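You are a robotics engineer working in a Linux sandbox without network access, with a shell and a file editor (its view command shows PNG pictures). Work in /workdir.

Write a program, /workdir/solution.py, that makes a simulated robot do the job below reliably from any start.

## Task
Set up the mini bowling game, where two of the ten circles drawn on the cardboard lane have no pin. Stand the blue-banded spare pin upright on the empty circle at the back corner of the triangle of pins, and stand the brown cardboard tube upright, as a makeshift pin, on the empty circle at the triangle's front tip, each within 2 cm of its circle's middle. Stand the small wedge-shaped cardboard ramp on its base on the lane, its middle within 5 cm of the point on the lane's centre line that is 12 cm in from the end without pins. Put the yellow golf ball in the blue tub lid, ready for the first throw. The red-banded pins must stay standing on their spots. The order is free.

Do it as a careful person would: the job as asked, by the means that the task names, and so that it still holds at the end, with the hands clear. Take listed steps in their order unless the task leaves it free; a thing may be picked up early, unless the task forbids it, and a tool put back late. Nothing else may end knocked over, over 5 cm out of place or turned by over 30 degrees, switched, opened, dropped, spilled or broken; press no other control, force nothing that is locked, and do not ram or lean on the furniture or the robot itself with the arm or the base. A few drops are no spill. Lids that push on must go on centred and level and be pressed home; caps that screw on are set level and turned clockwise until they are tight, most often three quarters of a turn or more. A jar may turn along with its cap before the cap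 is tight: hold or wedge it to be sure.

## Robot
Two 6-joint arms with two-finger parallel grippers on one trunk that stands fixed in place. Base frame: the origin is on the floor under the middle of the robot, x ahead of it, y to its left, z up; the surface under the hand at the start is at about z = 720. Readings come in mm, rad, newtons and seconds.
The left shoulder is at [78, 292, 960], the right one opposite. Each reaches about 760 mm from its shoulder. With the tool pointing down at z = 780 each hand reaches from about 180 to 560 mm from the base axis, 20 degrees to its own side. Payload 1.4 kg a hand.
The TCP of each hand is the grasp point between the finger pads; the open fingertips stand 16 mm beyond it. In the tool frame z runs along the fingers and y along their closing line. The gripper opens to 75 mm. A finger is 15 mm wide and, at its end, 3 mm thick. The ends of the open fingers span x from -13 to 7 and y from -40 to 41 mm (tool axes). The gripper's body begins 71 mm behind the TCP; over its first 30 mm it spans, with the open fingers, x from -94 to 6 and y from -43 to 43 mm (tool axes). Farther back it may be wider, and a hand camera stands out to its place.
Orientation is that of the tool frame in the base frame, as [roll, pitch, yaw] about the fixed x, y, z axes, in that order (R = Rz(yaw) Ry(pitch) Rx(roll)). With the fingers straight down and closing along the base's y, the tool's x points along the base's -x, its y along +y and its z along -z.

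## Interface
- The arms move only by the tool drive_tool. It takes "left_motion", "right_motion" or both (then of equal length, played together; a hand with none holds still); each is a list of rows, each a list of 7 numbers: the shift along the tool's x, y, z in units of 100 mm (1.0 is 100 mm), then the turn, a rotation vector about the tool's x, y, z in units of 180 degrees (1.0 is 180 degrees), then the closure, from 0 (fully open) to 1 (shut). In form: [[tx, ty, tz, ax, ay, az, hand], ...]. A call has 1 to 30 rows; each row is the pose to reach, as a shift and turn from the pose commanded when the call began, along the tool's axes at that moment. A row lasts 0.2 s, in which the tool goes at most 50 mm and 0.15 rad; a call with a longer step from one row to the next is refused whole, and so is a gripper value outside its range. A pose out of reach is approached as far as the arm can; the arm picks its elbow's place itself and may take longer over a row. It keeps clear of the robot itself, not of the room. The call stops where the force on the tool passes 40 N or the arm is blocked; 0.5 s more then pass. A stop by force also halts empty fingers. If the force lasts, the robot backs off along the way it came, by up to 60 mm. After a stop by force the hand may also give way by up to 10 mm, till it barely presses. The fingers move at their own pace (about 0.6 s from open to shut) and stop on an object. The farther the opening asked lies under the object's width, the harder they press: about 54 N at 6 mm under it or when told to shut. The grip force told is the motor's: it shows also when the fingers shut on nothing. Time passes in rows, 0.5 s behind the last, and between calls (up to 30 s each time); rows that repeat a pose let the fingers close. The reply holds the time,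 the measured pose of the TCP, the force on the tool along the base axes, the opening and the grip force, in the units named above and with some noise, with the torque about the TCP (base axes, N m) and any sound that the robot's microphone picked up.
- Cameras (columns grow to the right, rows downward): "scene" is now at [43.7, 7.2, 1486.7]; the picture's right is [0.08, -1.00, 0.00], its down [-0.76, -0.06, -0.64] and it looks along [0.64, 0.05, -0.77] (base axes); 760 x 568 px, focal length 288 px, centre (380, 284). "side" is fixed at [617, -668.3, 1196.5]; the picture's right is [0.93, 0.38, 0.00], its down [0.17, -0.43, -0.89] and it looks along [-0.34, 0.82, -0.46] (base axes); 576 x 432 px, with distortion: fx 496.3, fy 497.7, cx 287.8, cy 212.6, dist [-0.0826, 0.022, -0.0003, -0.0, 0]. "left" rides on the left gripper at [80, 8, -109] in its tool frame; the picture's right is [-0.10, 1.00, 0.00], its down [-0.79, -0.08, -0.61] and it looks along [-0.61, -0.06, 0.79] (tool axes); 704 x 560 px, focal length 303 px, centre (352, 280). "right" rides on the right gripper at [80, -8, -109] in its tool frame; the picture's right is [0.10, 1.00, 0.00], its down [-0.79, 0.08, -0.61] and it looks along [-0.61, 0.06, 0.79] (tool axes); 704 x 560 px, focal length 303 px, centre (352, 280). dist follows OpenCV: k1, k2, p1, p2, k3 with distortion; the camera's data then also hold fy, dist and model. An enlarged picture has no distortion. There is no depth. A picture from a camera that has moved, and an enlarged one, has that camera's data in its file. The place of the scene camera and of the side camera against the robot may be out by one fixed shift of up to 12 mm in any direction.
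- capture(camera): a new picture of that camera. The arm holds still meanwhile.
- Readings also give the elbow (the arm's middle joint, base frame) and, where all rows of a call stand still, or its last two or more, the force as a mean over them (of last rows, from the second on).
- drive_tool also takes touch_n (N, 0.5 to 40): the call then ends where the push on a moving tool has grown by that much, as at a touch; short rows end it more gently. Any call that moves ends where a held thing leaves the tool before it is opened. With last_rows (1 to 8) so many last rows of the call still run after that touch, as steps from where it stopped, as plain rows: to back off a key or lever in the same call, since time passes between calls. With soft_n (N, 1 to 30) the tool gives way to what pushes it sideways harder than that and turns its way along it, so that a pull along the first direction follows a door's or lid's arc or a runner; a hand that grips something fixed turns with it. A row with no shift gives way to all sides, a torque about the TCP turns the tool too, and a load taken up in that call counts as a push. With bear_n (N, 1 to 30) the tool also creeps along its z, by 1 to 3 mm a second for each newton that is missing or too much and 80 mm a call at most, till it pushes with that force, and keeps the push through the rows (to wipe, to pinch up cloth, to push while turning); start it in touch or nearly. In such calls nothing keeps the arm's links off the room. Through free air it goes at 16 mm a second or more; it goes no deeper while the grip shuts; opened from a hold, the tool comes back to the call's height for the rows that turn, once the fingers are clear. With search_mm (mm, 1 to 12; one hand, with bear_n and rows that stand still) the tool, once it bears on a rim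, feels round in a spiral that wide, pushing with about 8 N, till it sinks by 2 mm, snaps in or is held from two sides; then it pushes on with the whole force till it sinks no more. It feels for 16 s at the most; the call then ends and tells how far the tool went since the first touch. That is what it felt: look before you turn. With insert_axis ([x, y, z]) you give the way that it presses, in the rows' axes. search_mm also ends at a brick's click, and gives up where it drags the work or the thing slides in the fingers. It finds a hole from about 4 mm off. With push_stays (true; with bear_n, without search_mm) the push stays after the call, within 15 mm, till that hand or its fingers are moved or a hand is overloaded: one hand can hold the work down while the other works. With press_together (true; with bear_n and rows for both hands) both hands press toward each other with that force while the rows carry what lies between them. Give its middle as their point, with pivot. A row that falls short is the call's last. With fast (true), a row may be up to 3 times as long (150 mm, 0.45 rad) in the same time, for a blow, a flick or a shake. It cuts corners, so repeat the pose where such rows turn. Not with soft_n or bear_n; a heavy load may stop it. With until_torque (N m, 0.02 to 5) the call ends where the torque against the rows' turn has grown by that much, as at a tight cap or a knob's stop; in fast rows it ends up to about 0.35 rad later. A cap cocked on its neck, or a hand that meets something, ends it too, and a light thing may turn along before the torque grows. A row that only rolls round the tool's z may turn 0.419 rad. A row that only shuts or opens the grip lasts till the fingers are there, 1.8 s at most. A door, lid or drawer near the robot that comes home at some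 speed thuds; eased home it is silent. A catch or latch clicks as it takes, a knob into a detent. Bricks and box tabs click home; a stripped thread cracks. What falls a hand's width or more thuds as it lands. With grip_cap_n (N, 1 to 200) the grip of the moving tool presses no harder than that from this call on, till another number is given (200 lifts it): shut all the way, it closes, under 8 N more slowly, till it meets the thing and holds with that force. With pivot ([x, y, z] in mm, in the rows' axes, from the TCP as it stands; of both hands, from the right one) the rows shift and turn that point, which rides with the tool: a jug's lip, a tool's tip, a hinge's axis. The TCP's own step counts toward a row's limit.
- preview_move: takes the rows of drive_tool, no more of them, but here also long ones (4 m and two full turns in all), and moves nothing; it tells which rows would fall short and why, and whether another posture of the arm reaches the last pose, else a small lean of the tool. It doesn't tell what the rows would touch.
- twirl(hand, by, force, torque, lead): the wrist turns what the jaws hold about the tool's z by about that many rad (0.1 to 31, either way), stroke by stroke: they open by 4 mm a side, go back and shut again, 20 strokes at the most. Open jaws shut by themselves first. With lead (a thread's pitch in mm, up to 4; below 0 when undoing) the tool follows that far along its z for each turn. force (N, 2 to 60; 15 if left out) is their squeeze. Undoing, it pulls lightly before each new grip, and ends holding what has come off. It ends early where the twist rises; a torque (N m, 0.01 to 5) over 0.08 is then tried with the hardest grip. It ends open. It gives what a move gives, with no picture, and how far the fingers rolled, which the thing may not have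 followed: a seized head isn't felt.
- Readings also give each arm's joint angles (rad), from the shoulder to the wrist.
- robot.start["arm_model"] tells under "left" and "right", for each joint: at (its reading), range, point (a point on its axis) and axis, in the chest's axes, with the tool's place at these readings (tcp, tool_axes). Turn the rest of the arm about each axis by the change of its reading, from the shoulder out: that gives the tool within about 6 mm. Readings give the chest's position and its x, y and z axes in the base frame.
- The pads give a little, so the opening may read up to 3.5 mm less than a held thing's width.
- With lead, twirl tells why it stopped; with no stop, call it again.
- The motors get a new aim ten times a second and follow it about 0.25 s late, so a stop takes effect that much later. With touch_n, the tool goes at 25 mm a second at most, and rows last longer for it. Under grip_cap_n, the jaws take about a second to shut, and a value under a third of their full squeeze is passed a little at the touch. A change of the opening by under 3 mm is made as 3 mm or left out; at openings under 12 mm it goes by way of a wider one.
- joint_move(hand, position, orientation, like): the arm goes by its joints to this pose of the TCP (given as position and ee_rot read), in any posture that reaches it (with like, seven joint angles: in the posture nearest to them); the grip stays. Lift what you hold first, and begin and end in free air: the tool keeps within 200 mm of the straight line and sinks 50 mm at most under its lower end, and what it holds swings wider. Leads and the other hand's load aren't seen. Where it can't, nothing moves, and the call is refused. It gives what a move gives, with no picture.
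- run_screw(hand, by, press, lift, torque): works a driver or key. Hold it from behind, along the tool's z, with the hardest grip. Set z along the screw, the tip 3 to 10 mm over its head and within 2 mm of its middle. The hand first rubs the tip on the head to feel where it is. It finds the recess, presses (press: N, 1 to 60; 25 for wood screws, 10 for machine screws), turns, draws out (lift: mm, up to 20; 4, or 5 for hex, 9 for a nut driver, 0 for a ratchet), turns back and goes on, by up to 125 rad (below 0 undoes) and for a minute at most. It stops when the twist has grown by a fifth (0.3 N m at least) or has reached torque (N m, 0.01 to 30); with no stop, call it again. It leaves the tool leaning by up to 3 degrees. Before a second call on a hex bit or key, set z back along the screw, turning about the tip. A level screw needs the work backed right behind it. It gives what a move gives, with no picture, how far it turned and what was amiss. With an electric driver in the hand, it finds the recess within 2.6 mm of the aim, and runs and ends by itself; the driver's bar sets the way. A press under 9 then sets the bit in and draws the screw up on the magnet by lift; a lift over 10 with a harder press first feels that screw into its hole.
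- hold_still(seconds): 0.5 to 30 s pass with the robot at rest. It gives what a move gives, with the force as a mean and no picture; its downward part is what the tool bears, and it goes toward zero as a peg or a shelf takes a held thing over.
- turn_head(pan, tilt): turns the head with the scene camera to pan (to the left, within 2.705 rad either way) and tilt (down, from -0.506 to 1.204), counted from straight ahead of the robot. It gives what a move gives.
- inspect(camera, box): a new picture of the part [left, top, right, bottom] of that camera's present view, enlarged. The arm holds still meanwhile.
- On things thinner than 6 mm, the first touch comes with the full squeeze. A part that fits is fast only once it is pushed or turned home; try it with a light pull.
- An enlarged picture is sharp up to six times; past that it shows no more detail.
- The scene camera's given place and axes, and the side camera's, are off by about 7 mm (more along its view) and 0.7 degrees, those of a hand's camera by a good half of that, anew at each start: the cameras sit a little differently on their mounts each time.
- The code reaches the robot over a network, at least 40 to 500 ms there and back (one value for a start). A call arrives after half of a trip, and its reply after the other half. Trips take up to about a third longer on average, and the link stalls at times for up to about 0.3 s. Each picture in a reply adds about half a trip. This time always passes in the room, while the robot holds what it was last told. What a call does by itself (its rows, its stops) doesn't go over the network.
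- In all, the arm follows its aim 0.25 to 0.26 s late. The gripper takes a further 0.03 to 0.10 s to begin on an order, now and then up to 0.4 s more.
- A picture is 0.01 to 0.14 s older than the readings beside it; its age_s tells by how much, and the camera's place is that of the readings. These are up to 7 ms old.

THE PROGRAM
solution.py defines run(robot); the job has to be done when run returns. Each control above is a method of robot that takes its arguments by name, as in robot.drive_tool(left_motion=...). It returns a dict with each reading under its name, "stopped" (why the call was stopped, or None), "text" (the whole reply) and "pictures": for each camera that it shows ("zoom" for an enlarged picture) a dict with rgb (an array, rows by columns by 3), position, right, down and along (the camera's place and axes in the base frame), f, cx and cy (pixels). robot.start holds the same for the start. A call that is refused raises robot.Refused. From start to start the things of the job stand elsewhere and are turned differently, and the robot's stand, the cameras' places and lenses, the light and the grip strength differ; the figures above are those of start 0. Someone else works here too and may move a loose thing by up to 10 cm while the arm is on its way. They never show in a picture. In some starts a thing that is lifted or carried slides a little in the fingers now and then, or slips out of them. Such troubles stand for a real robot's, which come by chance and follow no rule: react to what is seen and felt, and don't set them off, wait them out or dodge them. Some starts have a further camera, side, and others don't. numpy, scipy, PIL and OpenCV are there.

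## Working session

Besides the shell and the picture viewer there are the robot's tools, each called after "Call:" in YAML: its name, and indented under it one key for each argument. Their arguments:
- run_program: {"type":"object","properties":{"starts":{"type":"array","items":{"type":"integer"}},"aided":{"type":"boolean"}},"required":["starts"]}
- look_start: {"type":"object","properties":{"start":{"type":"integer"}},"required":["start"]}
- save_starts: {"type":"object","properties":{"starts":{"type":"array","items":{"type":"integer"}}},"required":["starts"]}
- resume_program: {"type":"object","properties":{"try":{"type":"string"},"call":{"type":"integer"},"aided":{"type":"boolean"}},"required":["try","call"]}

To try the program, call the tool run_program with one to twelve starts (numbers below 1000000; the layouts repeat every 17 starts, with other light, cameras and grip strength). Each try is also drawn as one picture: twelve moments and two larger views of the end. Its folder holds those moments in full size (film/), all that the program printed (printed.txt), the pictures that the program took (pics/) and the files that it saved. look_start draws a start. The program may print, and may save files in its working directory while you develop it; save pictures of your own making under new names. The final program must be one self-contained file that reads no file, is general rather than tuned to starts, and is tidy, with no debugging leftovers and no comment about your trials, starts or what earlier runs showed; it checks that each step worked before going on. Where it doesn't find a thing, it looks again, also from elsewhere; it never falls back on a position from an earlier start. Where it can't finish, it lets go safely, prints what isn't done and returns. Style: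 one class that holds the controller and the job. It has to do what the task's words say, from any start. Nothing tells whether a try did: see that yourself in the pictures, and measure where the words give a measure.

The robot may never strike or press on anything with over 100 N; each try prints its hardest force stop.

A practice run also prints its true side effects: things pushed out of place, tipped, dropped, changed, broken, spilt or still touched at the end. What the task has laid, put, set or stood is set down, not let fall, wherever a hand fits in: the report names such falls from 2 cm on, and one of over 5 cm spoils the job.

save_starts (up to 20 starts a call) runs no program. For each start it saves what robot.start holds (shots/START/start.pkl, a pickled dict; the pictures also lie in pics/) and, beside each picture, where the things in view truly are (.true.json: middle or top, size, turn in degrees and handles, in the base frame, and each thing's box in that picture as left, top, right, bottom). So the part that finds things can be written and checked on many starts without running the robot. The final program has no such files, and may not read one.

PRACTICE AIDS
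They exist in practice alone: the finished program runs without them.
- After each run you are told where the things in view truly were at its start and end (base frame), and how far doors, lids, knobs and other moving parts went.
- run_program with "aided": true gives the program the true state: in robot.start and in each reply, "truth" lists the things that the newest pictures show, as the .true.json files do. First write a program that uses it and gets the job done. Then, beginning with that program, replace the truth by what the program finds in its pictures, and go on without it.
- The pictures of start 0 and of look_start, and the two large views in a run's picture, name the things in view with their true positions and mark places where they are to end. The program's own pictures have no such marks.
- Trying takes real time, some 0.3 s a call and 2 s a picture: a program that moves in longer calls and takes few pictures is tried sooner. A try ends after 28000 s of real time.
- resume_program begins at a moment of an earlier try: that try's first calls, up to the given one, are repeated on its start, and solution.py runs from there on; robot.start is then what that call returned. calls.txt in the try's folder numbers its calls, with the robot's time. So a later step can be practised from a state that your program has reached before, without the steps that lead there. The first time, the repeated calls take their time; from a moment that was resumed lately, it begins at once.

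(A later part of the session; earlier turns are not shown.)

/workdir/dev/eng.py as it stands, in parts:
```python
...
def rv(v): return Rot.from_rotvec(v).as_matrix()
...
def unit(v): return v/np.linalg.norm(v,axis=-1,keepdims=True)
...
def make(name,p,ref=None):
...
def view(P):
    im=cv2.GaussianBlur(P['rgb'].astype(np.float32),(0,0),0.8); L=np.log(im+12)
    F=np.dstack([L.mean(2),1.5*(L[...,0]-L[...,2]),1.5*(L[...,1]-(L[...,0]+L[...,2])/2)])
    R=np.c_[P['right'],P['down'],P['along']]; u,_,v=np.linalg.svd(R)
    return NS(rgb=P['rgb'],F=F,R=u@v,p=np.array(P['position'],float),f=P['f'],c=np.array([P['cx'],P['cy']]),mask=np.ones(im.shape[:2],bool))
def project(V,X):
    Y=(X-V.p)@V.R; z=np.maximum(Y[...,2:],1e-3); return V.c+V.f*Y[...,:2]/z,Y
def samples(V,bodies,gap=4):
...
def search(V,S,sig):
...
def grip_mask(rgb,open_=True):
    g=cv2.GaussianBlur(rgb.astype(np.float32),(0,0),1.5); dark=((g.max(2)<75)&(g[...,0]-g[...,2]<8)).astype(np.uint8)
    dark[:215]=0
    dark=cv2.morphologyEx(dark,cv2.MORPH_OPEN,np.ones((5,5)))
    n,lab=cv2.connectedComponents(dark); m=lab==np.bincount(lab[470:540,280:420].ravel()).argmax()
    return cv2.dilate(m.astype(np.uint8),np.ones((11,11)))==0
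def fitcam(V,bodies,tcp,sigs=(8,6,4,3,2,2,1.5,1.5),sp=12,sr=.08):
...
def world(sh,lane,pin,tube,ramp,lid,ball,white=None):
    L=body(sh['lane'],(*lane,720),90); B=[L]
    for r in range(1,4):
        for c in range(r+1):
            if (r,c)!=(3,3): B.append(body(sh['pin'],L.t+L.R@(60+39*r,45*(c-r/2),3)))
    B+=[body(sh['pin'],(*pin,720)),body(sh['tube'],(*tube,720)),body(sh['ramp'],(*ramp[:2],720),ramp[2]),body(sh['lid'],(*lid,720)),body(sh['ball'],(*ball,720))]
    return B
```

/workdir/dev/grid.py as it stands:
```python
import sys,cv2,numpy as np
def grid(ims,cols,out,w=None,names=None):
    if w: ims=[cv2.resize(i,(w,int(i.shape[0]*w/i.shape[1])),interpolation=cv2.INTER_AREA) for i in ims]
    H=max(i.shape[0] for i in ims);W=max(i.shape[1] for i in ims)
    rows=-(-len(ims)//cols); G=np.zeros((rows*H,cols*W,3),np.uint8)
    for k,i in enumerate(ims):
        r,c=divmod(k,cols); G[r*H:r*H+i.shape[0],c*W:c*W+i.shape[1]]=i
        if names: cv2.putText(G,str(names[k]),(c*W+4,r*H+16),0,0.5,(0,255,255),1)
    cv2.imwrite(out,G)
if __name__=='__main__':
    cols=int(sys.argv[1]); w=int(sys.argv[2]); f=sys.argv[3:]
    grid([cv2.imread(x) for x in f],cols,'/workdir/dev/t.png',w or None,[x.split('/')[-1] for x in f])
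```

```bash
cd /workdir/dev; cat > tips.py <<'E'
from eng import *
from grid import grid
np.set_printoptions(precision=1,suppress=True,linewidth=200)
crops=[];ALL={}
for h in ('left','right'):
    M=[];O=[]
    for s in range(17):
        st=pickle.load(open(f'../shots/{s}/start.pkl','rb')); P=st['pictures'][h]; V=view(P)
        R=Rot.from_euler('xyz',st[h+'_ee_rot']).as_matrix(); p=np.array(st[h+'_position'])
        Rc=R.T@V.R; pc=R.T@(V.p-p)
        g=cv2.GaussianBlur(V.rgb.astype(np.float32),(0,0),0.7); lv=np.median(g[330:370,200:240].max(2))
        dark=((g.max(2)<lv*1.25+22)&(np.abs(g[...,0]-g[...,2])<14)).astype(np.uint8); dark[:215]=0
        dark=cv2.morphologyEx(dark,cv2.MORPH_OPEN,np.ones((3,3)))
        n,lab=cv2.connectedComponents(dark); m=lab==np.bincount(lab[470:540,280:420].ravel()).argmax()
        T=[]
        for a,b in ((235,300),(405,470)):
            ys,xs=np.nonzero(m[:300,a:b]); y=ys.min(); T.append((a+xs[ys<=y+2].mean()+.5,y))
        T=np.array(T); D=np.c_[(T-V.c)/V.f,[1,1]]@Rc.T
        A=np.c_[D[1],-D[0]]; lam=np.linalg.lstsq(A,[0,75.1+3,0],rcond=None)[0]
        # same depth along tool x/z for both tips
        k=[D[i]/np.hypot(D[i][0],D[i][2]) for i in range(2)]; L=78.1/(k[1][1]-k[0][1]); mid=pc+L*(k[0]+k[1])/2
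        M.append(mid); O.append((m,Rc,pc,mid,V))
        print(h,s,T.ravel(),mid,'lv',lv, pc if s==0 else '')
        if h=='left' and s<8:
            for t in T: crops.append(cv2.resize(np.ascontiguousarray(V.rgb[int(t[1])-10:int(t[1])+40,int(t[0])-25:int(t[0])+25,::-1]),None,fx=4,fy=4,interpolation=cv2.INTER_NEAREST))
    print(np.median(M,0),np.std(M,0)); ALL[h]=O; print(Rc.round(4).tolist(),pc.round(2).tolist())
grid(crops,8,'t.png')
pickle.dump(ALL,open('tips.pkl','wb'))
D,par=pickle.load(open('f2.pkl','rb'))
U={d[0]:d[2] for d in D}
def ray(V,u,v): return V.p,unit(V.R@np.r_[(np.array([u,v])-V.c)/V.f,1])
def tri(*rs):
    A=sum(np.eye(3)-np.outer(d,d) for p,d in rs); return np.linalg.solve(A,sum((np.eye(3)-np.outer(d,d))@p for p,d in rs))
def onz(V,u,v,z): p,d=ray(V,u,v); return p+d*(z-p[2])/d[2]
print('plug',tri(ray(U[17],602,290),ray(U[9],443,361),ray(U[39],(908-600)*704/600,(1252-954)*704/600))) 
print('table edge',onz(U[9],530,5,720),onz(U[9],450,180,720),onz(U[4],72,255,720),onz(U[4],20,480,720),onz(U[4],540,560,720))
E
python3 tips.py
```

```text
left 0 [272.7 246.  439.5 231. ] [ 9.8  2.4 13.9] lv 32.899834 [  81.     8.  -109.6]
left 1 [260.4 255.  433.2 240. ] [ 8.5 -1.3  6.9] lv 37.25871 
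left 2 [263.5 246.  432.2 231. ] [11.2 -1.8 12.3] lv 43.185627 
left 3 [274.7 244.  438.2 232. ] [ 7.8  3.2 16.7] lv 37.21369 
left 4 [278.3 248.  438.7 235. ] [ 4.   4.3 18.1] lv 32.035667 
left 5 [272.5 251.  437.7 236. ] [ 6.   1.3 13.5] lv 33.158413 
left 6 [277.5 255.  435.1 242. ] [ 0.8  0.5 18.1] lv 35.533012 
left 7 [271.5 252.  427.6 240. ] [ 1.3 -0.5 19.6] lv 45.510017 
left 8 [287.4 249.  439.1 235. ] [-1.2  4.7 25.2] lv 31.309786 
left 9 [263.6 250.  428.7 237. ] [ 7.2 -1.7 13.4] lv 42.069275 
left 10 [263.8 238.  429.3 238. ] [ 7.4 -2.3 15.5] lv 34.528263 
left 11 [271.7 247.  441.7 233. ] [10.8  3.5 11.1] lv 33.60531 
left 12 [267.5 253.  435.2 240. ] [ 7.4 -1.1 10.8] lv 32.258354 
left 13 [270.1 252.  435.1 237. ] [ 7.1  0.4 13.4] lv 39.87726 
left 14 [293.1 250.  443.5 243. ] [-3.   8.4 25.6] lv 34.006943 
left 15 [263.5 254.  435.3 239. ] [ 8.  -0.2  8. ] lv 20.946966 
left 16 [265.9 250.  427.1 237. ] [ 4.3 -3.5 16.2] lv 38.664574 
[ 7.2  0.4 13.9] [4. 3. 5.]
[[-0.0956, -0.787, -0.6095], [0.9954, -0.0761, -0.0579], [-0.0008, -0.6123, 0.7906]] [79.33, 6.88, -110.1]
right 0 [271.5 236.  440.7 251. ] [ 8.7  1.2 12.2] lv 27.893543 [  80.1   -8.3 -108.2]
right 1 [267.6 241.  423.4 254. ] [ 1.3 -3.  21.8] lv 46.13542 
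right 2 [269.7 234.  438.8 248. ] [ 8.6  0.9 12.5] lv 34.60208 
right 3 [268.8 234.  427.3 245. ] [ 5.1 -2.3 21.6] lv 38.775093 
right 4 [276.3 237.  431.2 250. ] [ 2.8  0.8 23.1] lv 31.231428 
right 5 [266.8 238.  431.5 254. ] [ 5.6 -0.6 14.1] lv 37.19663 
right 6 [266.2 235.  435.8 250. ] [ 8.4 -0.3 12.1] lv 32.870697 
right 7 [261.5 231.  430.4 248. ] [ 9.8 -3.6 13.3] lv 40.92635 
right 8 [274.4 238.  430.3 250. ] [ 2.7  0.8 22.5] lv 33.89637 
right 9 [272.8 235.  432.7 247. ] [ 5.3 -0.1 19.8] lv 33.66002 
right 10 [260.5 227.  425.2 242. ] [10.2 -3.6 18.1] lv 47.917206 
right 11 [269.4 238.  436.3 253. ] [ 6.4 -0.8 13.2] lv 39.26934 
right 12 [251.9 229.  432.4 243. ] [13.9 -4.9  6.5] lv 37.71911 
right 13 [273.7 232.  440.5 247. ] [ 9.   1.6 14.4] lv 37.47101 
right 14 [263.2 224.  439.6 241. ] [15.6 -1.6  9.8] lv 36.840534 
right 15 [247.7 224.  437.7 243. ] [19.5 -4.8  1.4] lv 33.18431 
right 16 [259.2 244.  427.2 257. ] [ 4.7 -3.1 11.2] lv 41.61061 
[ 8.4 -0.8 13.3] [4.7 2.1 5.8]
[[0.0995, -0.7857, -0.6105], [0.995, 0.0787, 0.0609], [0.0002, -0.6136, 0.7897]] [80.26, -7.14, -108.25]
plug [715.9 365.2 893.1]
table edge [320.4 372.8 720. ] [477.1 367.5 720. ] [458.1 373.2 720. ] [231.2 341.2 720. ] [ 232.7 -105.6  720. ]
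```

View /workdir/dev/t.png

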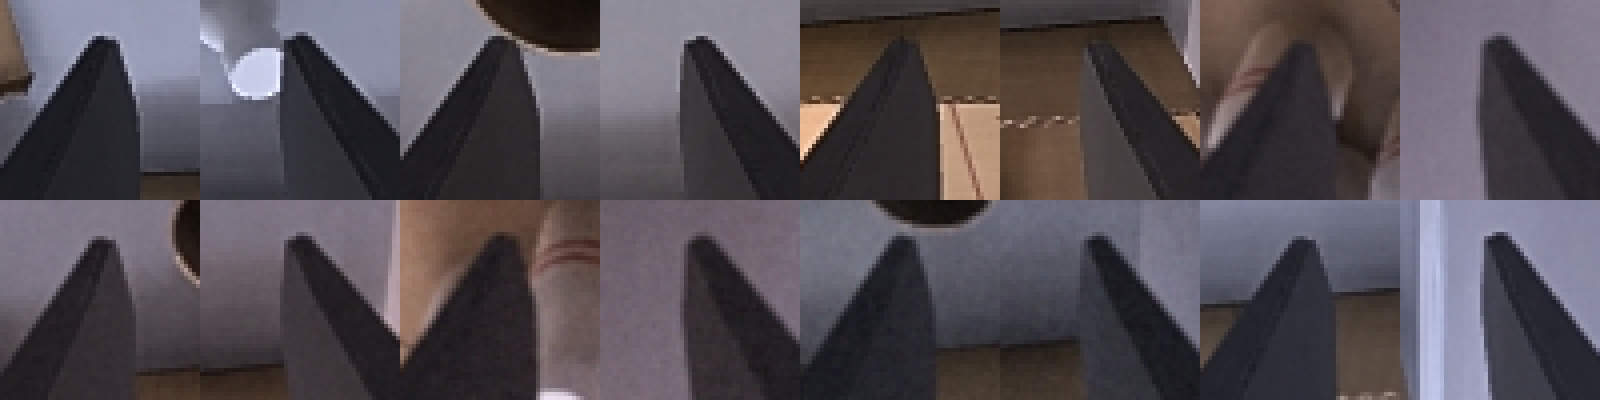

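```bash
cd /workdir/dev; cat > tips2.py <<'E'
from eng import *
np.set_printoptions(precision=1,suppress=True,linewidth=220)
ALL=pickle.load(open('tips.pkl','rb'))
zs=np.array([13,10,5,0,-5,-10,-20,-30,-40,-45,-50,-55,-60])
for h in ALL:
  res={k:[] for k in ('o-','o+','i-','i+')}
  for s,(m,Rc,pc,mid,V) in enumerate(ALL[h]):
    c=pc+np.array([6.5,0,15])-mid
    rows=np.arange(225,420); pts={k:[] for k in res}
    for y in rows:
        r=m[y]; L=np.flatnonzero(r[:350]); Rr=np.flatnonzero(r[352:])+352
        if len(L): pts['o-'].append((L[0],y+.5)); pts['i-'].append((L[-1]+1,y+.5))
        if len(Rr): pts['o+'].append((Rr[-1]+1,y+.5)); pts['i+'].append((Rr[0],y+.5))
    for k in res:
        P=np.array(pts[k],float); D=np.c_[(P-V.c)/V.f,np.ones(len(P))]@Rc.T; sg=1 if k[1]=='+' else -1
        if k[0]=='o':
            X=c+D*((6.5-c[0])/D[:,0])[:,None]; res[k].append(np.interp(-zs,-X[:,2],sg*X[:,1]-37.55))
        else:
            X=c+D*((sg*37.55-c[1])/D[:,1])[:,None]; t=np.arctan2(D[:,2],-D[:,0]); idx=[np.argmin(np.abs(t-a)) for a in np.radians([59,57,55,52,48,44,40,36,32])]
            res[k].append(X[idx][:,[0,2]].ravel())
  print(h,zs)
  for k in res: print(k,np.median(res[k],0))
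E
python3 tips2.py
cat > f3.py <<'E'
from eng import *
import json,glob
np.set_printoptions(precision=1,suppress=True,linewidth=220)
D,par=pickle.load(open('f2.pkl','rb')); par['pin'].update(b0=33.7,b1=36.5,b2=38.5,b3=41.1); par['ball']['r']=21.3
sh={n:make(n,par[n]) for n in par}
def truth(s):
    T={}
    for f in glob.glob(f'../shots/{s}/pics/*.true.json'):
        for t in json.load(open(f))['things']:
            p=t.get('centre',t.get('top'))
            if t['name']=='golf ball' and p[1]<-150: continue
            T[t['name']]=(p[0],p[1],t['yaw'])
    f=T['front pin spot']
    return dict(lane=(f[0],f[1]-60),pin=T['blue-banded spare pin'][:2],tube=T['cardboard tube'][:2],ramp=T['small trial ramp'],lid=T['tub lid'][:2],ball=T['golf ball'][:2])
if __name__=='__main__':
  for s in (1,2,4,8,14,15):
    st=pickle.load(open(f'../shots/{s}/start.pkl','rb')); B=world(sh,**truth(s))
    for h in ('left',):
        V=view(st['pictures'][h]); V.mask=grip_mask(V.rgb); tcp=np.array(st[h+'_position']); best=None
        for w0 in [np.radians(3.)*np.array(a) for a in [(0,0,0),(1,0,0),(-1,0,0),(0,1,0),(0,-1,0),(0,0,1),(0,0,-1)]]:
            U=NS(**vars(V)); U.p=tcp+rv(w0)@(V.p-tcp); U.R=rv(w0)@V.R
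            x,t2,S,off,w=fitcam(U,B,tcp,(16,12,10,8,6,4,3,2,2,1.5,1.5)); q=np.mean((w>0.2)&(np.abs(off)<1.5))
            if best is None or q>best[0]: best=q,U,t2,S,off,w
        q,U,t2,S,off,w=best
        for it in range(6):
            S=samples(U,B); off,w=search(U,S,1.5); W=w/(1+off**2)**2
            J=np.c_[-S.g,-np.cross(S.X-t2,S.g),((S.uv-U.c)*S.n).sum(1)/U.f]
            d=np.linalg.solve(J.T@(J*W[:,None]),J.T@(W*off)); dR=rv(d[3:6]); U.p=t2+dR@(U.p-t2)+d[:3]; U.R=dR@U.R; t2=t2+d[:3]; U.f+=d[6]
        mid=pickle.load(open('tips.pkl','rb'))[h][s][3]; R=Rot.from_euler('xyz',st[h+'_ee_rot']).as_matrix()
        print(s,h,'q %.2f'%q,'f %.1f'%U.f,'dtcp tool',R.T@(t2-tcp),'tip shift',mid-(6.5,0,15),'rot',R.T@np.degrees(Rot.from_matrix(U.R@V.R.T).as_rotvec()))
E
python3 f3.py
```

```text
left [ 13  10   5   0  -5 -10 -20 -30 -40 -45 -50 -55 -60]
o- [ 3.1  3.5  4.5  5.3  6.3  7.4 11.3 14.8 19.  21.2 23.3 24.7 24.8]
o+ [ 2.6  3.1  4.   4.9  5.8  6.6 10.4 14.4 18.5 20.6 22.3 22.7 22.7]
i- [  6.   14.3  -0.8  15.2  -6.5  14.9 -11.1   7.9 -16.7  -1.  -22.8  -9.9 -28.4 -18.  -33.7 -25.9 -39.2 -33.9]
i+ [  5.7  14.6   0.2  14.3  -5.1  12.5 -11.5   7.5 -17.9  -0.7 -23.2 -10.4 -27.9 -18.9 -32.1 -27.5 -30.6 -40. ]
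right [ 13  10   5   0  -5 -10 -20 -30 -40 -45 -50 -55 -60]
o- [ 2.8  3.2  3.9  4.7  5.6  6.5 10.3 14.4 18.7 20.7 22.2 22.5 22.5]
o+ [ 2.9  3.4  4.3  5.3  6.1  7.2 11.2 15.4 19.5 21.8 24.  25.2 25. ]
i- [   4.6   14.4   -2.1   15.1   -6.2   12.6  -11.9    7.1  -18.4   -0.5  -23.8  -10.3  -28.2  -19.1  -32.7  -27.9  386.1 -301.2]
i+ [  5.   14.7  -2.   14.9  -6.   12.3 -11.4   6.8 -17.7   0.  -22.5  -9.8 -28.3 -17.5 -33.6 -25.4 -39.3 -32.8]
1 left q 0.88 f 307.2 dtcp tool [1.  6.3 5. ] tip shift [ 2.  -1.3 -8.1] rot [-0.8  2.9  0.6]
2 left q 0.89 f 305.9 dtcp tool [-1.7  2.9  0.3] tip shift [ 4.7 -1.8 -2.7] rot [ 0.2 -0.5 -0.4]
4 left q 0.87 f 306.6 dtcp tool [ 7.1 -5.1 -5.9] tip shift [-2.5  4.3  3.1] rot [ 1.3 -3.3  2.9]
8 left q 0.91 f 304.6 dtcp tool [ 2.2 -0.1 -1.6] tip shift [-7.7  4.7 10.2] rot [-0.8  1.   4.4]
14 left q 0.84 f 304.9 dtcp tool [ 3.  -0.9  1.5] tip shift [-9.5  8.4 10.6] rot [-1.6  1.8  2.7]
15 left q 0.91 f 303.7 dtcp tool [-0.6  0.5  6.3] tip shift [ 1.5 -0.2 -7. ] rot [ 0.9 -1.2 -0.2]
```

```bash
cd /workdir/dev; df -h /workdir | tail -1; du -sh ../runs/*; cat > col.py <<'E'
from f3 import *
np.set_printoptions(precision=2,suppress=True,linewidth=220)
def ray(P,u,v): return P['position'],unit(P['along']+P['right']*(u-P['cx'])/P['f']+P['down']*(v-P['cy'])/P['f'])
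def tri(*rs):
    A=sum(np.eye(3)-np.outer(d,d) for p,d in rs); return np.linalg.solve(A,sum((np.eye(3)-np.outer(d,d))@p for p,d in rs))
st=pickle.load(open('../shots/2/start.pkl','rb'))['pictures']
k=760/576
print('beam top front left',tri(ray(st['side'],1621-1152,194),ray(st['scene'],(1250-1152)*k,229*k)))
p,d=ray(st['side'],1619-1152,219); X=tri(ray(st['side'],1621-1152,194),ray(st['scene'],(1250-1152)*k,229*k)); print('bottom',p+d*(X[0]-p[0])/d[0])
for s in range(17):
    st=pickle.load(open(f'../shots/{s}/start.pkl','rb')); B=world(sh,**truth(s)); h='left'
    V=view(st['pictures'][h]); V.mask=grip_mask(V.rgb); tcp=np.array(st[h+'_position']); best=None
    for w0 in [np.radians(3.)*np.array(a) for a in [(0,0,0),(1,0,0),(-1,0,0),(0,1,0),(0,-1,0)]]:
        U=NS(**vars(V)); U.p=tcp+rv(w0)@(V.p-tcp); U.R=rv(w0)@V.R
        x,t2,S,off,w=fitcam(U,B,tcp,(16,10,6,4,2,1.5)); q=np.mean((w>0.2)&(np.abs(off)<1.5))
        if best is None or q>best[0]: best=q,U
        if q>.8: break
    q,U=best
    L=np.log(cv2.GaussianBlur(V.rgb.astype(np.float32),(0,0),0.8)+12); C=np.dstack([L[...,0]-L[...,2],L[...,1]-(L[...,0]+L[...,2])/2,L.mean(2)])
    c=C.reshape(-1,3); c=c[(c[:,2]>np.log(90))&(c[:,2]<np.log(250))]; ref=np.zeros(2)
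    for r in (.35,.2): ref=np.median(c[np.linalg.norm(c[:,:2]-ref,axis=1)<r,:2],0)
    def at(X):
        uv=project(U,np.array(X))[0].astype(int)
        if not(0<=uv[0]<704 and 0<=uv[1]<560) or not V.mask[uv[1],uv[0]]: return '      -         '
        v=C[uv[1],uv[0]]-np.r_[ref,0]; return '%5.2f %5.2f %3.1f|'%tuple(v)
    def side(b,r,z): return b.t+r*unit((U.p-b.t)*(1,1,0))+(0,0,z)
    print('%2d q%.2f'%(s,q),ref,'tube',at(side(B[10],21,50)),'floor',at(B[0].t+(20,20,3)),'wall',at(B[0].t+(-104,150,30)),'ball',at(B[13].t+(0,0,21)),'lid',at(B[12].t),'band',at(side(B[9],15,39.8)),'red',at(side(B[5],15,39.8)),'white',at(side(B[9],15,20)))
E
python3 col.py
```

```text
/dev/vda        252G  2.0G   80G   3% /
44M	../runs/002_start0
18M	../runs/003_start0
beam top front left [172.86 442.44 859.79]
bottom [172.86 435.92 790.95]
 0 q0.69 [-0.14 -0.06] tube  0.35  0.04 4.3| floor  0.35  0.04 5.0| wall  0.41  0.05 4.2| ball  1.23  0.57 4.6| lid -0.68 -0.03 4.6| band -0.04  0.00 4.6| red  0.41 -0.05 4.2| white  0.02  0.02 4.4|
 1 q0.88 [-0.   -0.05] tube  0.31  0.02 4.2| floor  0.31  0.04 5.0| wall  0.43  0.05 4.3| ball  1.20  0.54 4.6| lid -0.65 -0.04 4.8| band -0.08 -0.01 4.6| red  0.66 -0.08 4.2| white  0.01  0.01 4.7|
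 2 q0.89 [ 0.01 -0.05] tube  0.31  0.02 4.3| floor  0.39  0.05 5.0| wall  0.42  0.04 4.4| ball  1.17  0.52 4.7| lid -0.70 -0.02 4.5| band -0.04  0.00 4.8| red  0.40 -0.03 4.5| white  0.01  0.01 4.7|
 3 q0.89 [-0.06 -0.08] tube  0.31  0.02 4.4| floor  0.33  0.04 5.2| wall  0.42  0.05 4.4| ball       -          lid       -          band -0.05 -0.01 4.9| red       -          white -0.02 -0.00 4.9|
 4 q0.63 [ 0.01 -0.08] tube  0.34  0.03 4.3| floor  0.34  0.04 4.8| wall  0.43  0.05 4.4| ball  1.19  0.55 4.7| lid -0.63 -0.04 4.5| band  0.01  0.01 4.9| red  0.26  0.01 4.9| white -0.05  0.00 4.6|
 5 q0.91 [ 0.   -0.09] tube  0.31  0.03 4.3| floor  0.38  0.05 5.0| wall  0.43  0.05 4.3| ball       -          lid       -          band -0.01 -0.01 4.8| red  0.44 -0.03 4.3| white  0.01  0.00 4.8|
 6 q0.87 [-0.13 -0.06] tube  0.32  0.05 4.2| floor  0.39  0.04 4.8| wall  0.41  0.06 4.2| ball  1.16  0.52 4.4| lid -0.56 -0.02 4.5| band -0.04 -0.00 4.6| red  0.38 -0.02 4.2| white  0.00  0.00 4.5|
 7 q0.90 [-0.17 -0.06] tube  0.31  0.03 4.5| floor       -          wall  0.41  0.05 4.4| ball  1.16  0.54 4.9| lid       -          band -0.03 -0.01 4.9| red  0.39 -0.02 4.5| white  0.00  0.01 4.8|
 8 q0.53 [-0.03 -0.07] tube  0.35  0.01 4.2| floor  0.42  0.04 4.8| wall  0.43  0.05 4.3| ball  1.16  0.52 4.6| lid -0.49 -0.04 4.6| band  0.02  0.03 4.8| red  0.21  0.03 4.8| white  0.02  0.01 4.7|
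 9 q0.56 [ 0.02 -0.07] tube  0.30  0.03 4.3| floor  0.33  0.05 5.0| wall  0.44  0.05 4.3| ball  1.25  0.57 4.6| lid       -          band  0.01  0.02 4.6| red  0.52 -0.04 4.3| white  0.04  0.00 4.4|
10 q0.87 [-0.05 -0.07] tube  0.33  0.03 4.3| floor  0.35  0.05 5.0| wall  0.43  0.03 4.4| ball  1.23  0.56 4.7| lid -0.53 -0.03 4.8| band -0.02 -0.01 4.6| red  0.33 -0.04 4.4| white  0.03  0.01 4.6|
11 q0.91 [ 0.08 -0.06] tube  0.32  0.03 4.3| floor  0.35  0.05 5.0| wall  0.42  0.05 4.3| ball  1.23  0.56 4.5| lid -0.44 -0.04 4.8| band -0.05 -0.01 4.7| red  0.37 -0.07 4.1| white  0.01  0.01 4.7|
12 q0.86 [-0.07 -0.07] tube  0.30  0.03 4.1| floor  0.33  0.04 4.9| wall  0.40  0.05 4.2| ball  1.20  0.55 4.5| lid -0.55 -0.05 4.7| band -0.05 -0.00 4.6| red  0.43 -0.03 4.3| white -0.02  0.02 4.5|
13 q0.44 [-0.02 -0.08] tube  0.31  0.03 4.4| floor  0.33  0.04 5.2| wall  0.42  0.04 4.5| ball  1.14  0.53 4.8| lid -0.59 -0.03 5.0| band  0.01  0.01 5.0| red  0.11  0.01 5.1| white -0.07 -0.00 4.8|
14 q0.83 [-0.02 -0.07] tube  0.36  0.05 4.3| floor  0.40  0.04 4.9| wall  0.42  0.04 4.3| ball  1.21  0.55 4.7| lid -0.74 -0.03 4.7| band -0.01  0.01 4.7| red  0.35 -0.01 4.4| white  0.02  0.02 4.6|
15 q0.91 [-0.01 -0.08] tube  0.32  0.03 3.9| floor  0.36  0.05 4.8| wall  0.42  0.05 4.0| ball  1.26  0.57 4.4| lid       -          band -0.03 -0.00 4.4| red  0.42 -0.04 4.0| white  0.01  0.01 4.4|
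16 q0.89 [ 0.   -0.08] tube  0.34  0.03 4.3| floor  0.40  0.04 4.9| wall       -          ball  1.30  0.58 4.5| lid -0.58 -0.03 4.8| band -0.04 -0.01 4.7| red       -          white  0.02  0.01 4.7|
```

```bash
cd /workdir/dev; cat > beam.py <<'E'
from f3 import *
st=pickle.load(open('../shots/2/start.pkl','rb'))['pictures']; B=world(sh,**truth(2))
P=st['side']; K=np.array([[P['f'],0,P['cx']],[0,P['fy'],P['cy']],[0,0,1]]); K2=K.copy(); K2[1,1]=P['f']
P['rgb']=cv2.undistort(P['rgb'],K,P['dist'],None,K2); Vs=[]
for c in ('side','scene'):
    V=view(st[c]); x,t,S,off,w=fitcam(V,B,np.array([500,100,740.]),(10,8,6,4,3,2,2,1.5,1.5,1),sp=20,sr=.02); print(c,x,np.mean((w>.2)&(abs(off)<1.2))); Vs.append(V)
ims=[]
for V in Vs:
    im=np.ascontiguousarray(V.rgb[...,::-1]).copy()
    for x,z,col in [(160,880,(0,255,0)),(160,810,(0,255,255)),(-40,880,(0,0,255))]:
        for y in range(-440,441,20):
            u=project(V,np.array([x,y,z]))[0]; cv2.circle(im,(int(u[0]),int(u[1])),1,col,-1)
    ims.append(im)
from grid import grid
grid([cv2.resize(ims[0][130:260,110:500],None,fx=2,fy=2),ims[1][260:540]],1,'t.png')
E
python3 beam.py
```

```text
side [-5.4 -7.8  4.8 -0.   0.   0. ] 0.8342089900758902
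scene [-19.9  -8.4  24.6   0.   -0.   -0. ] 0.48887010425471966
```

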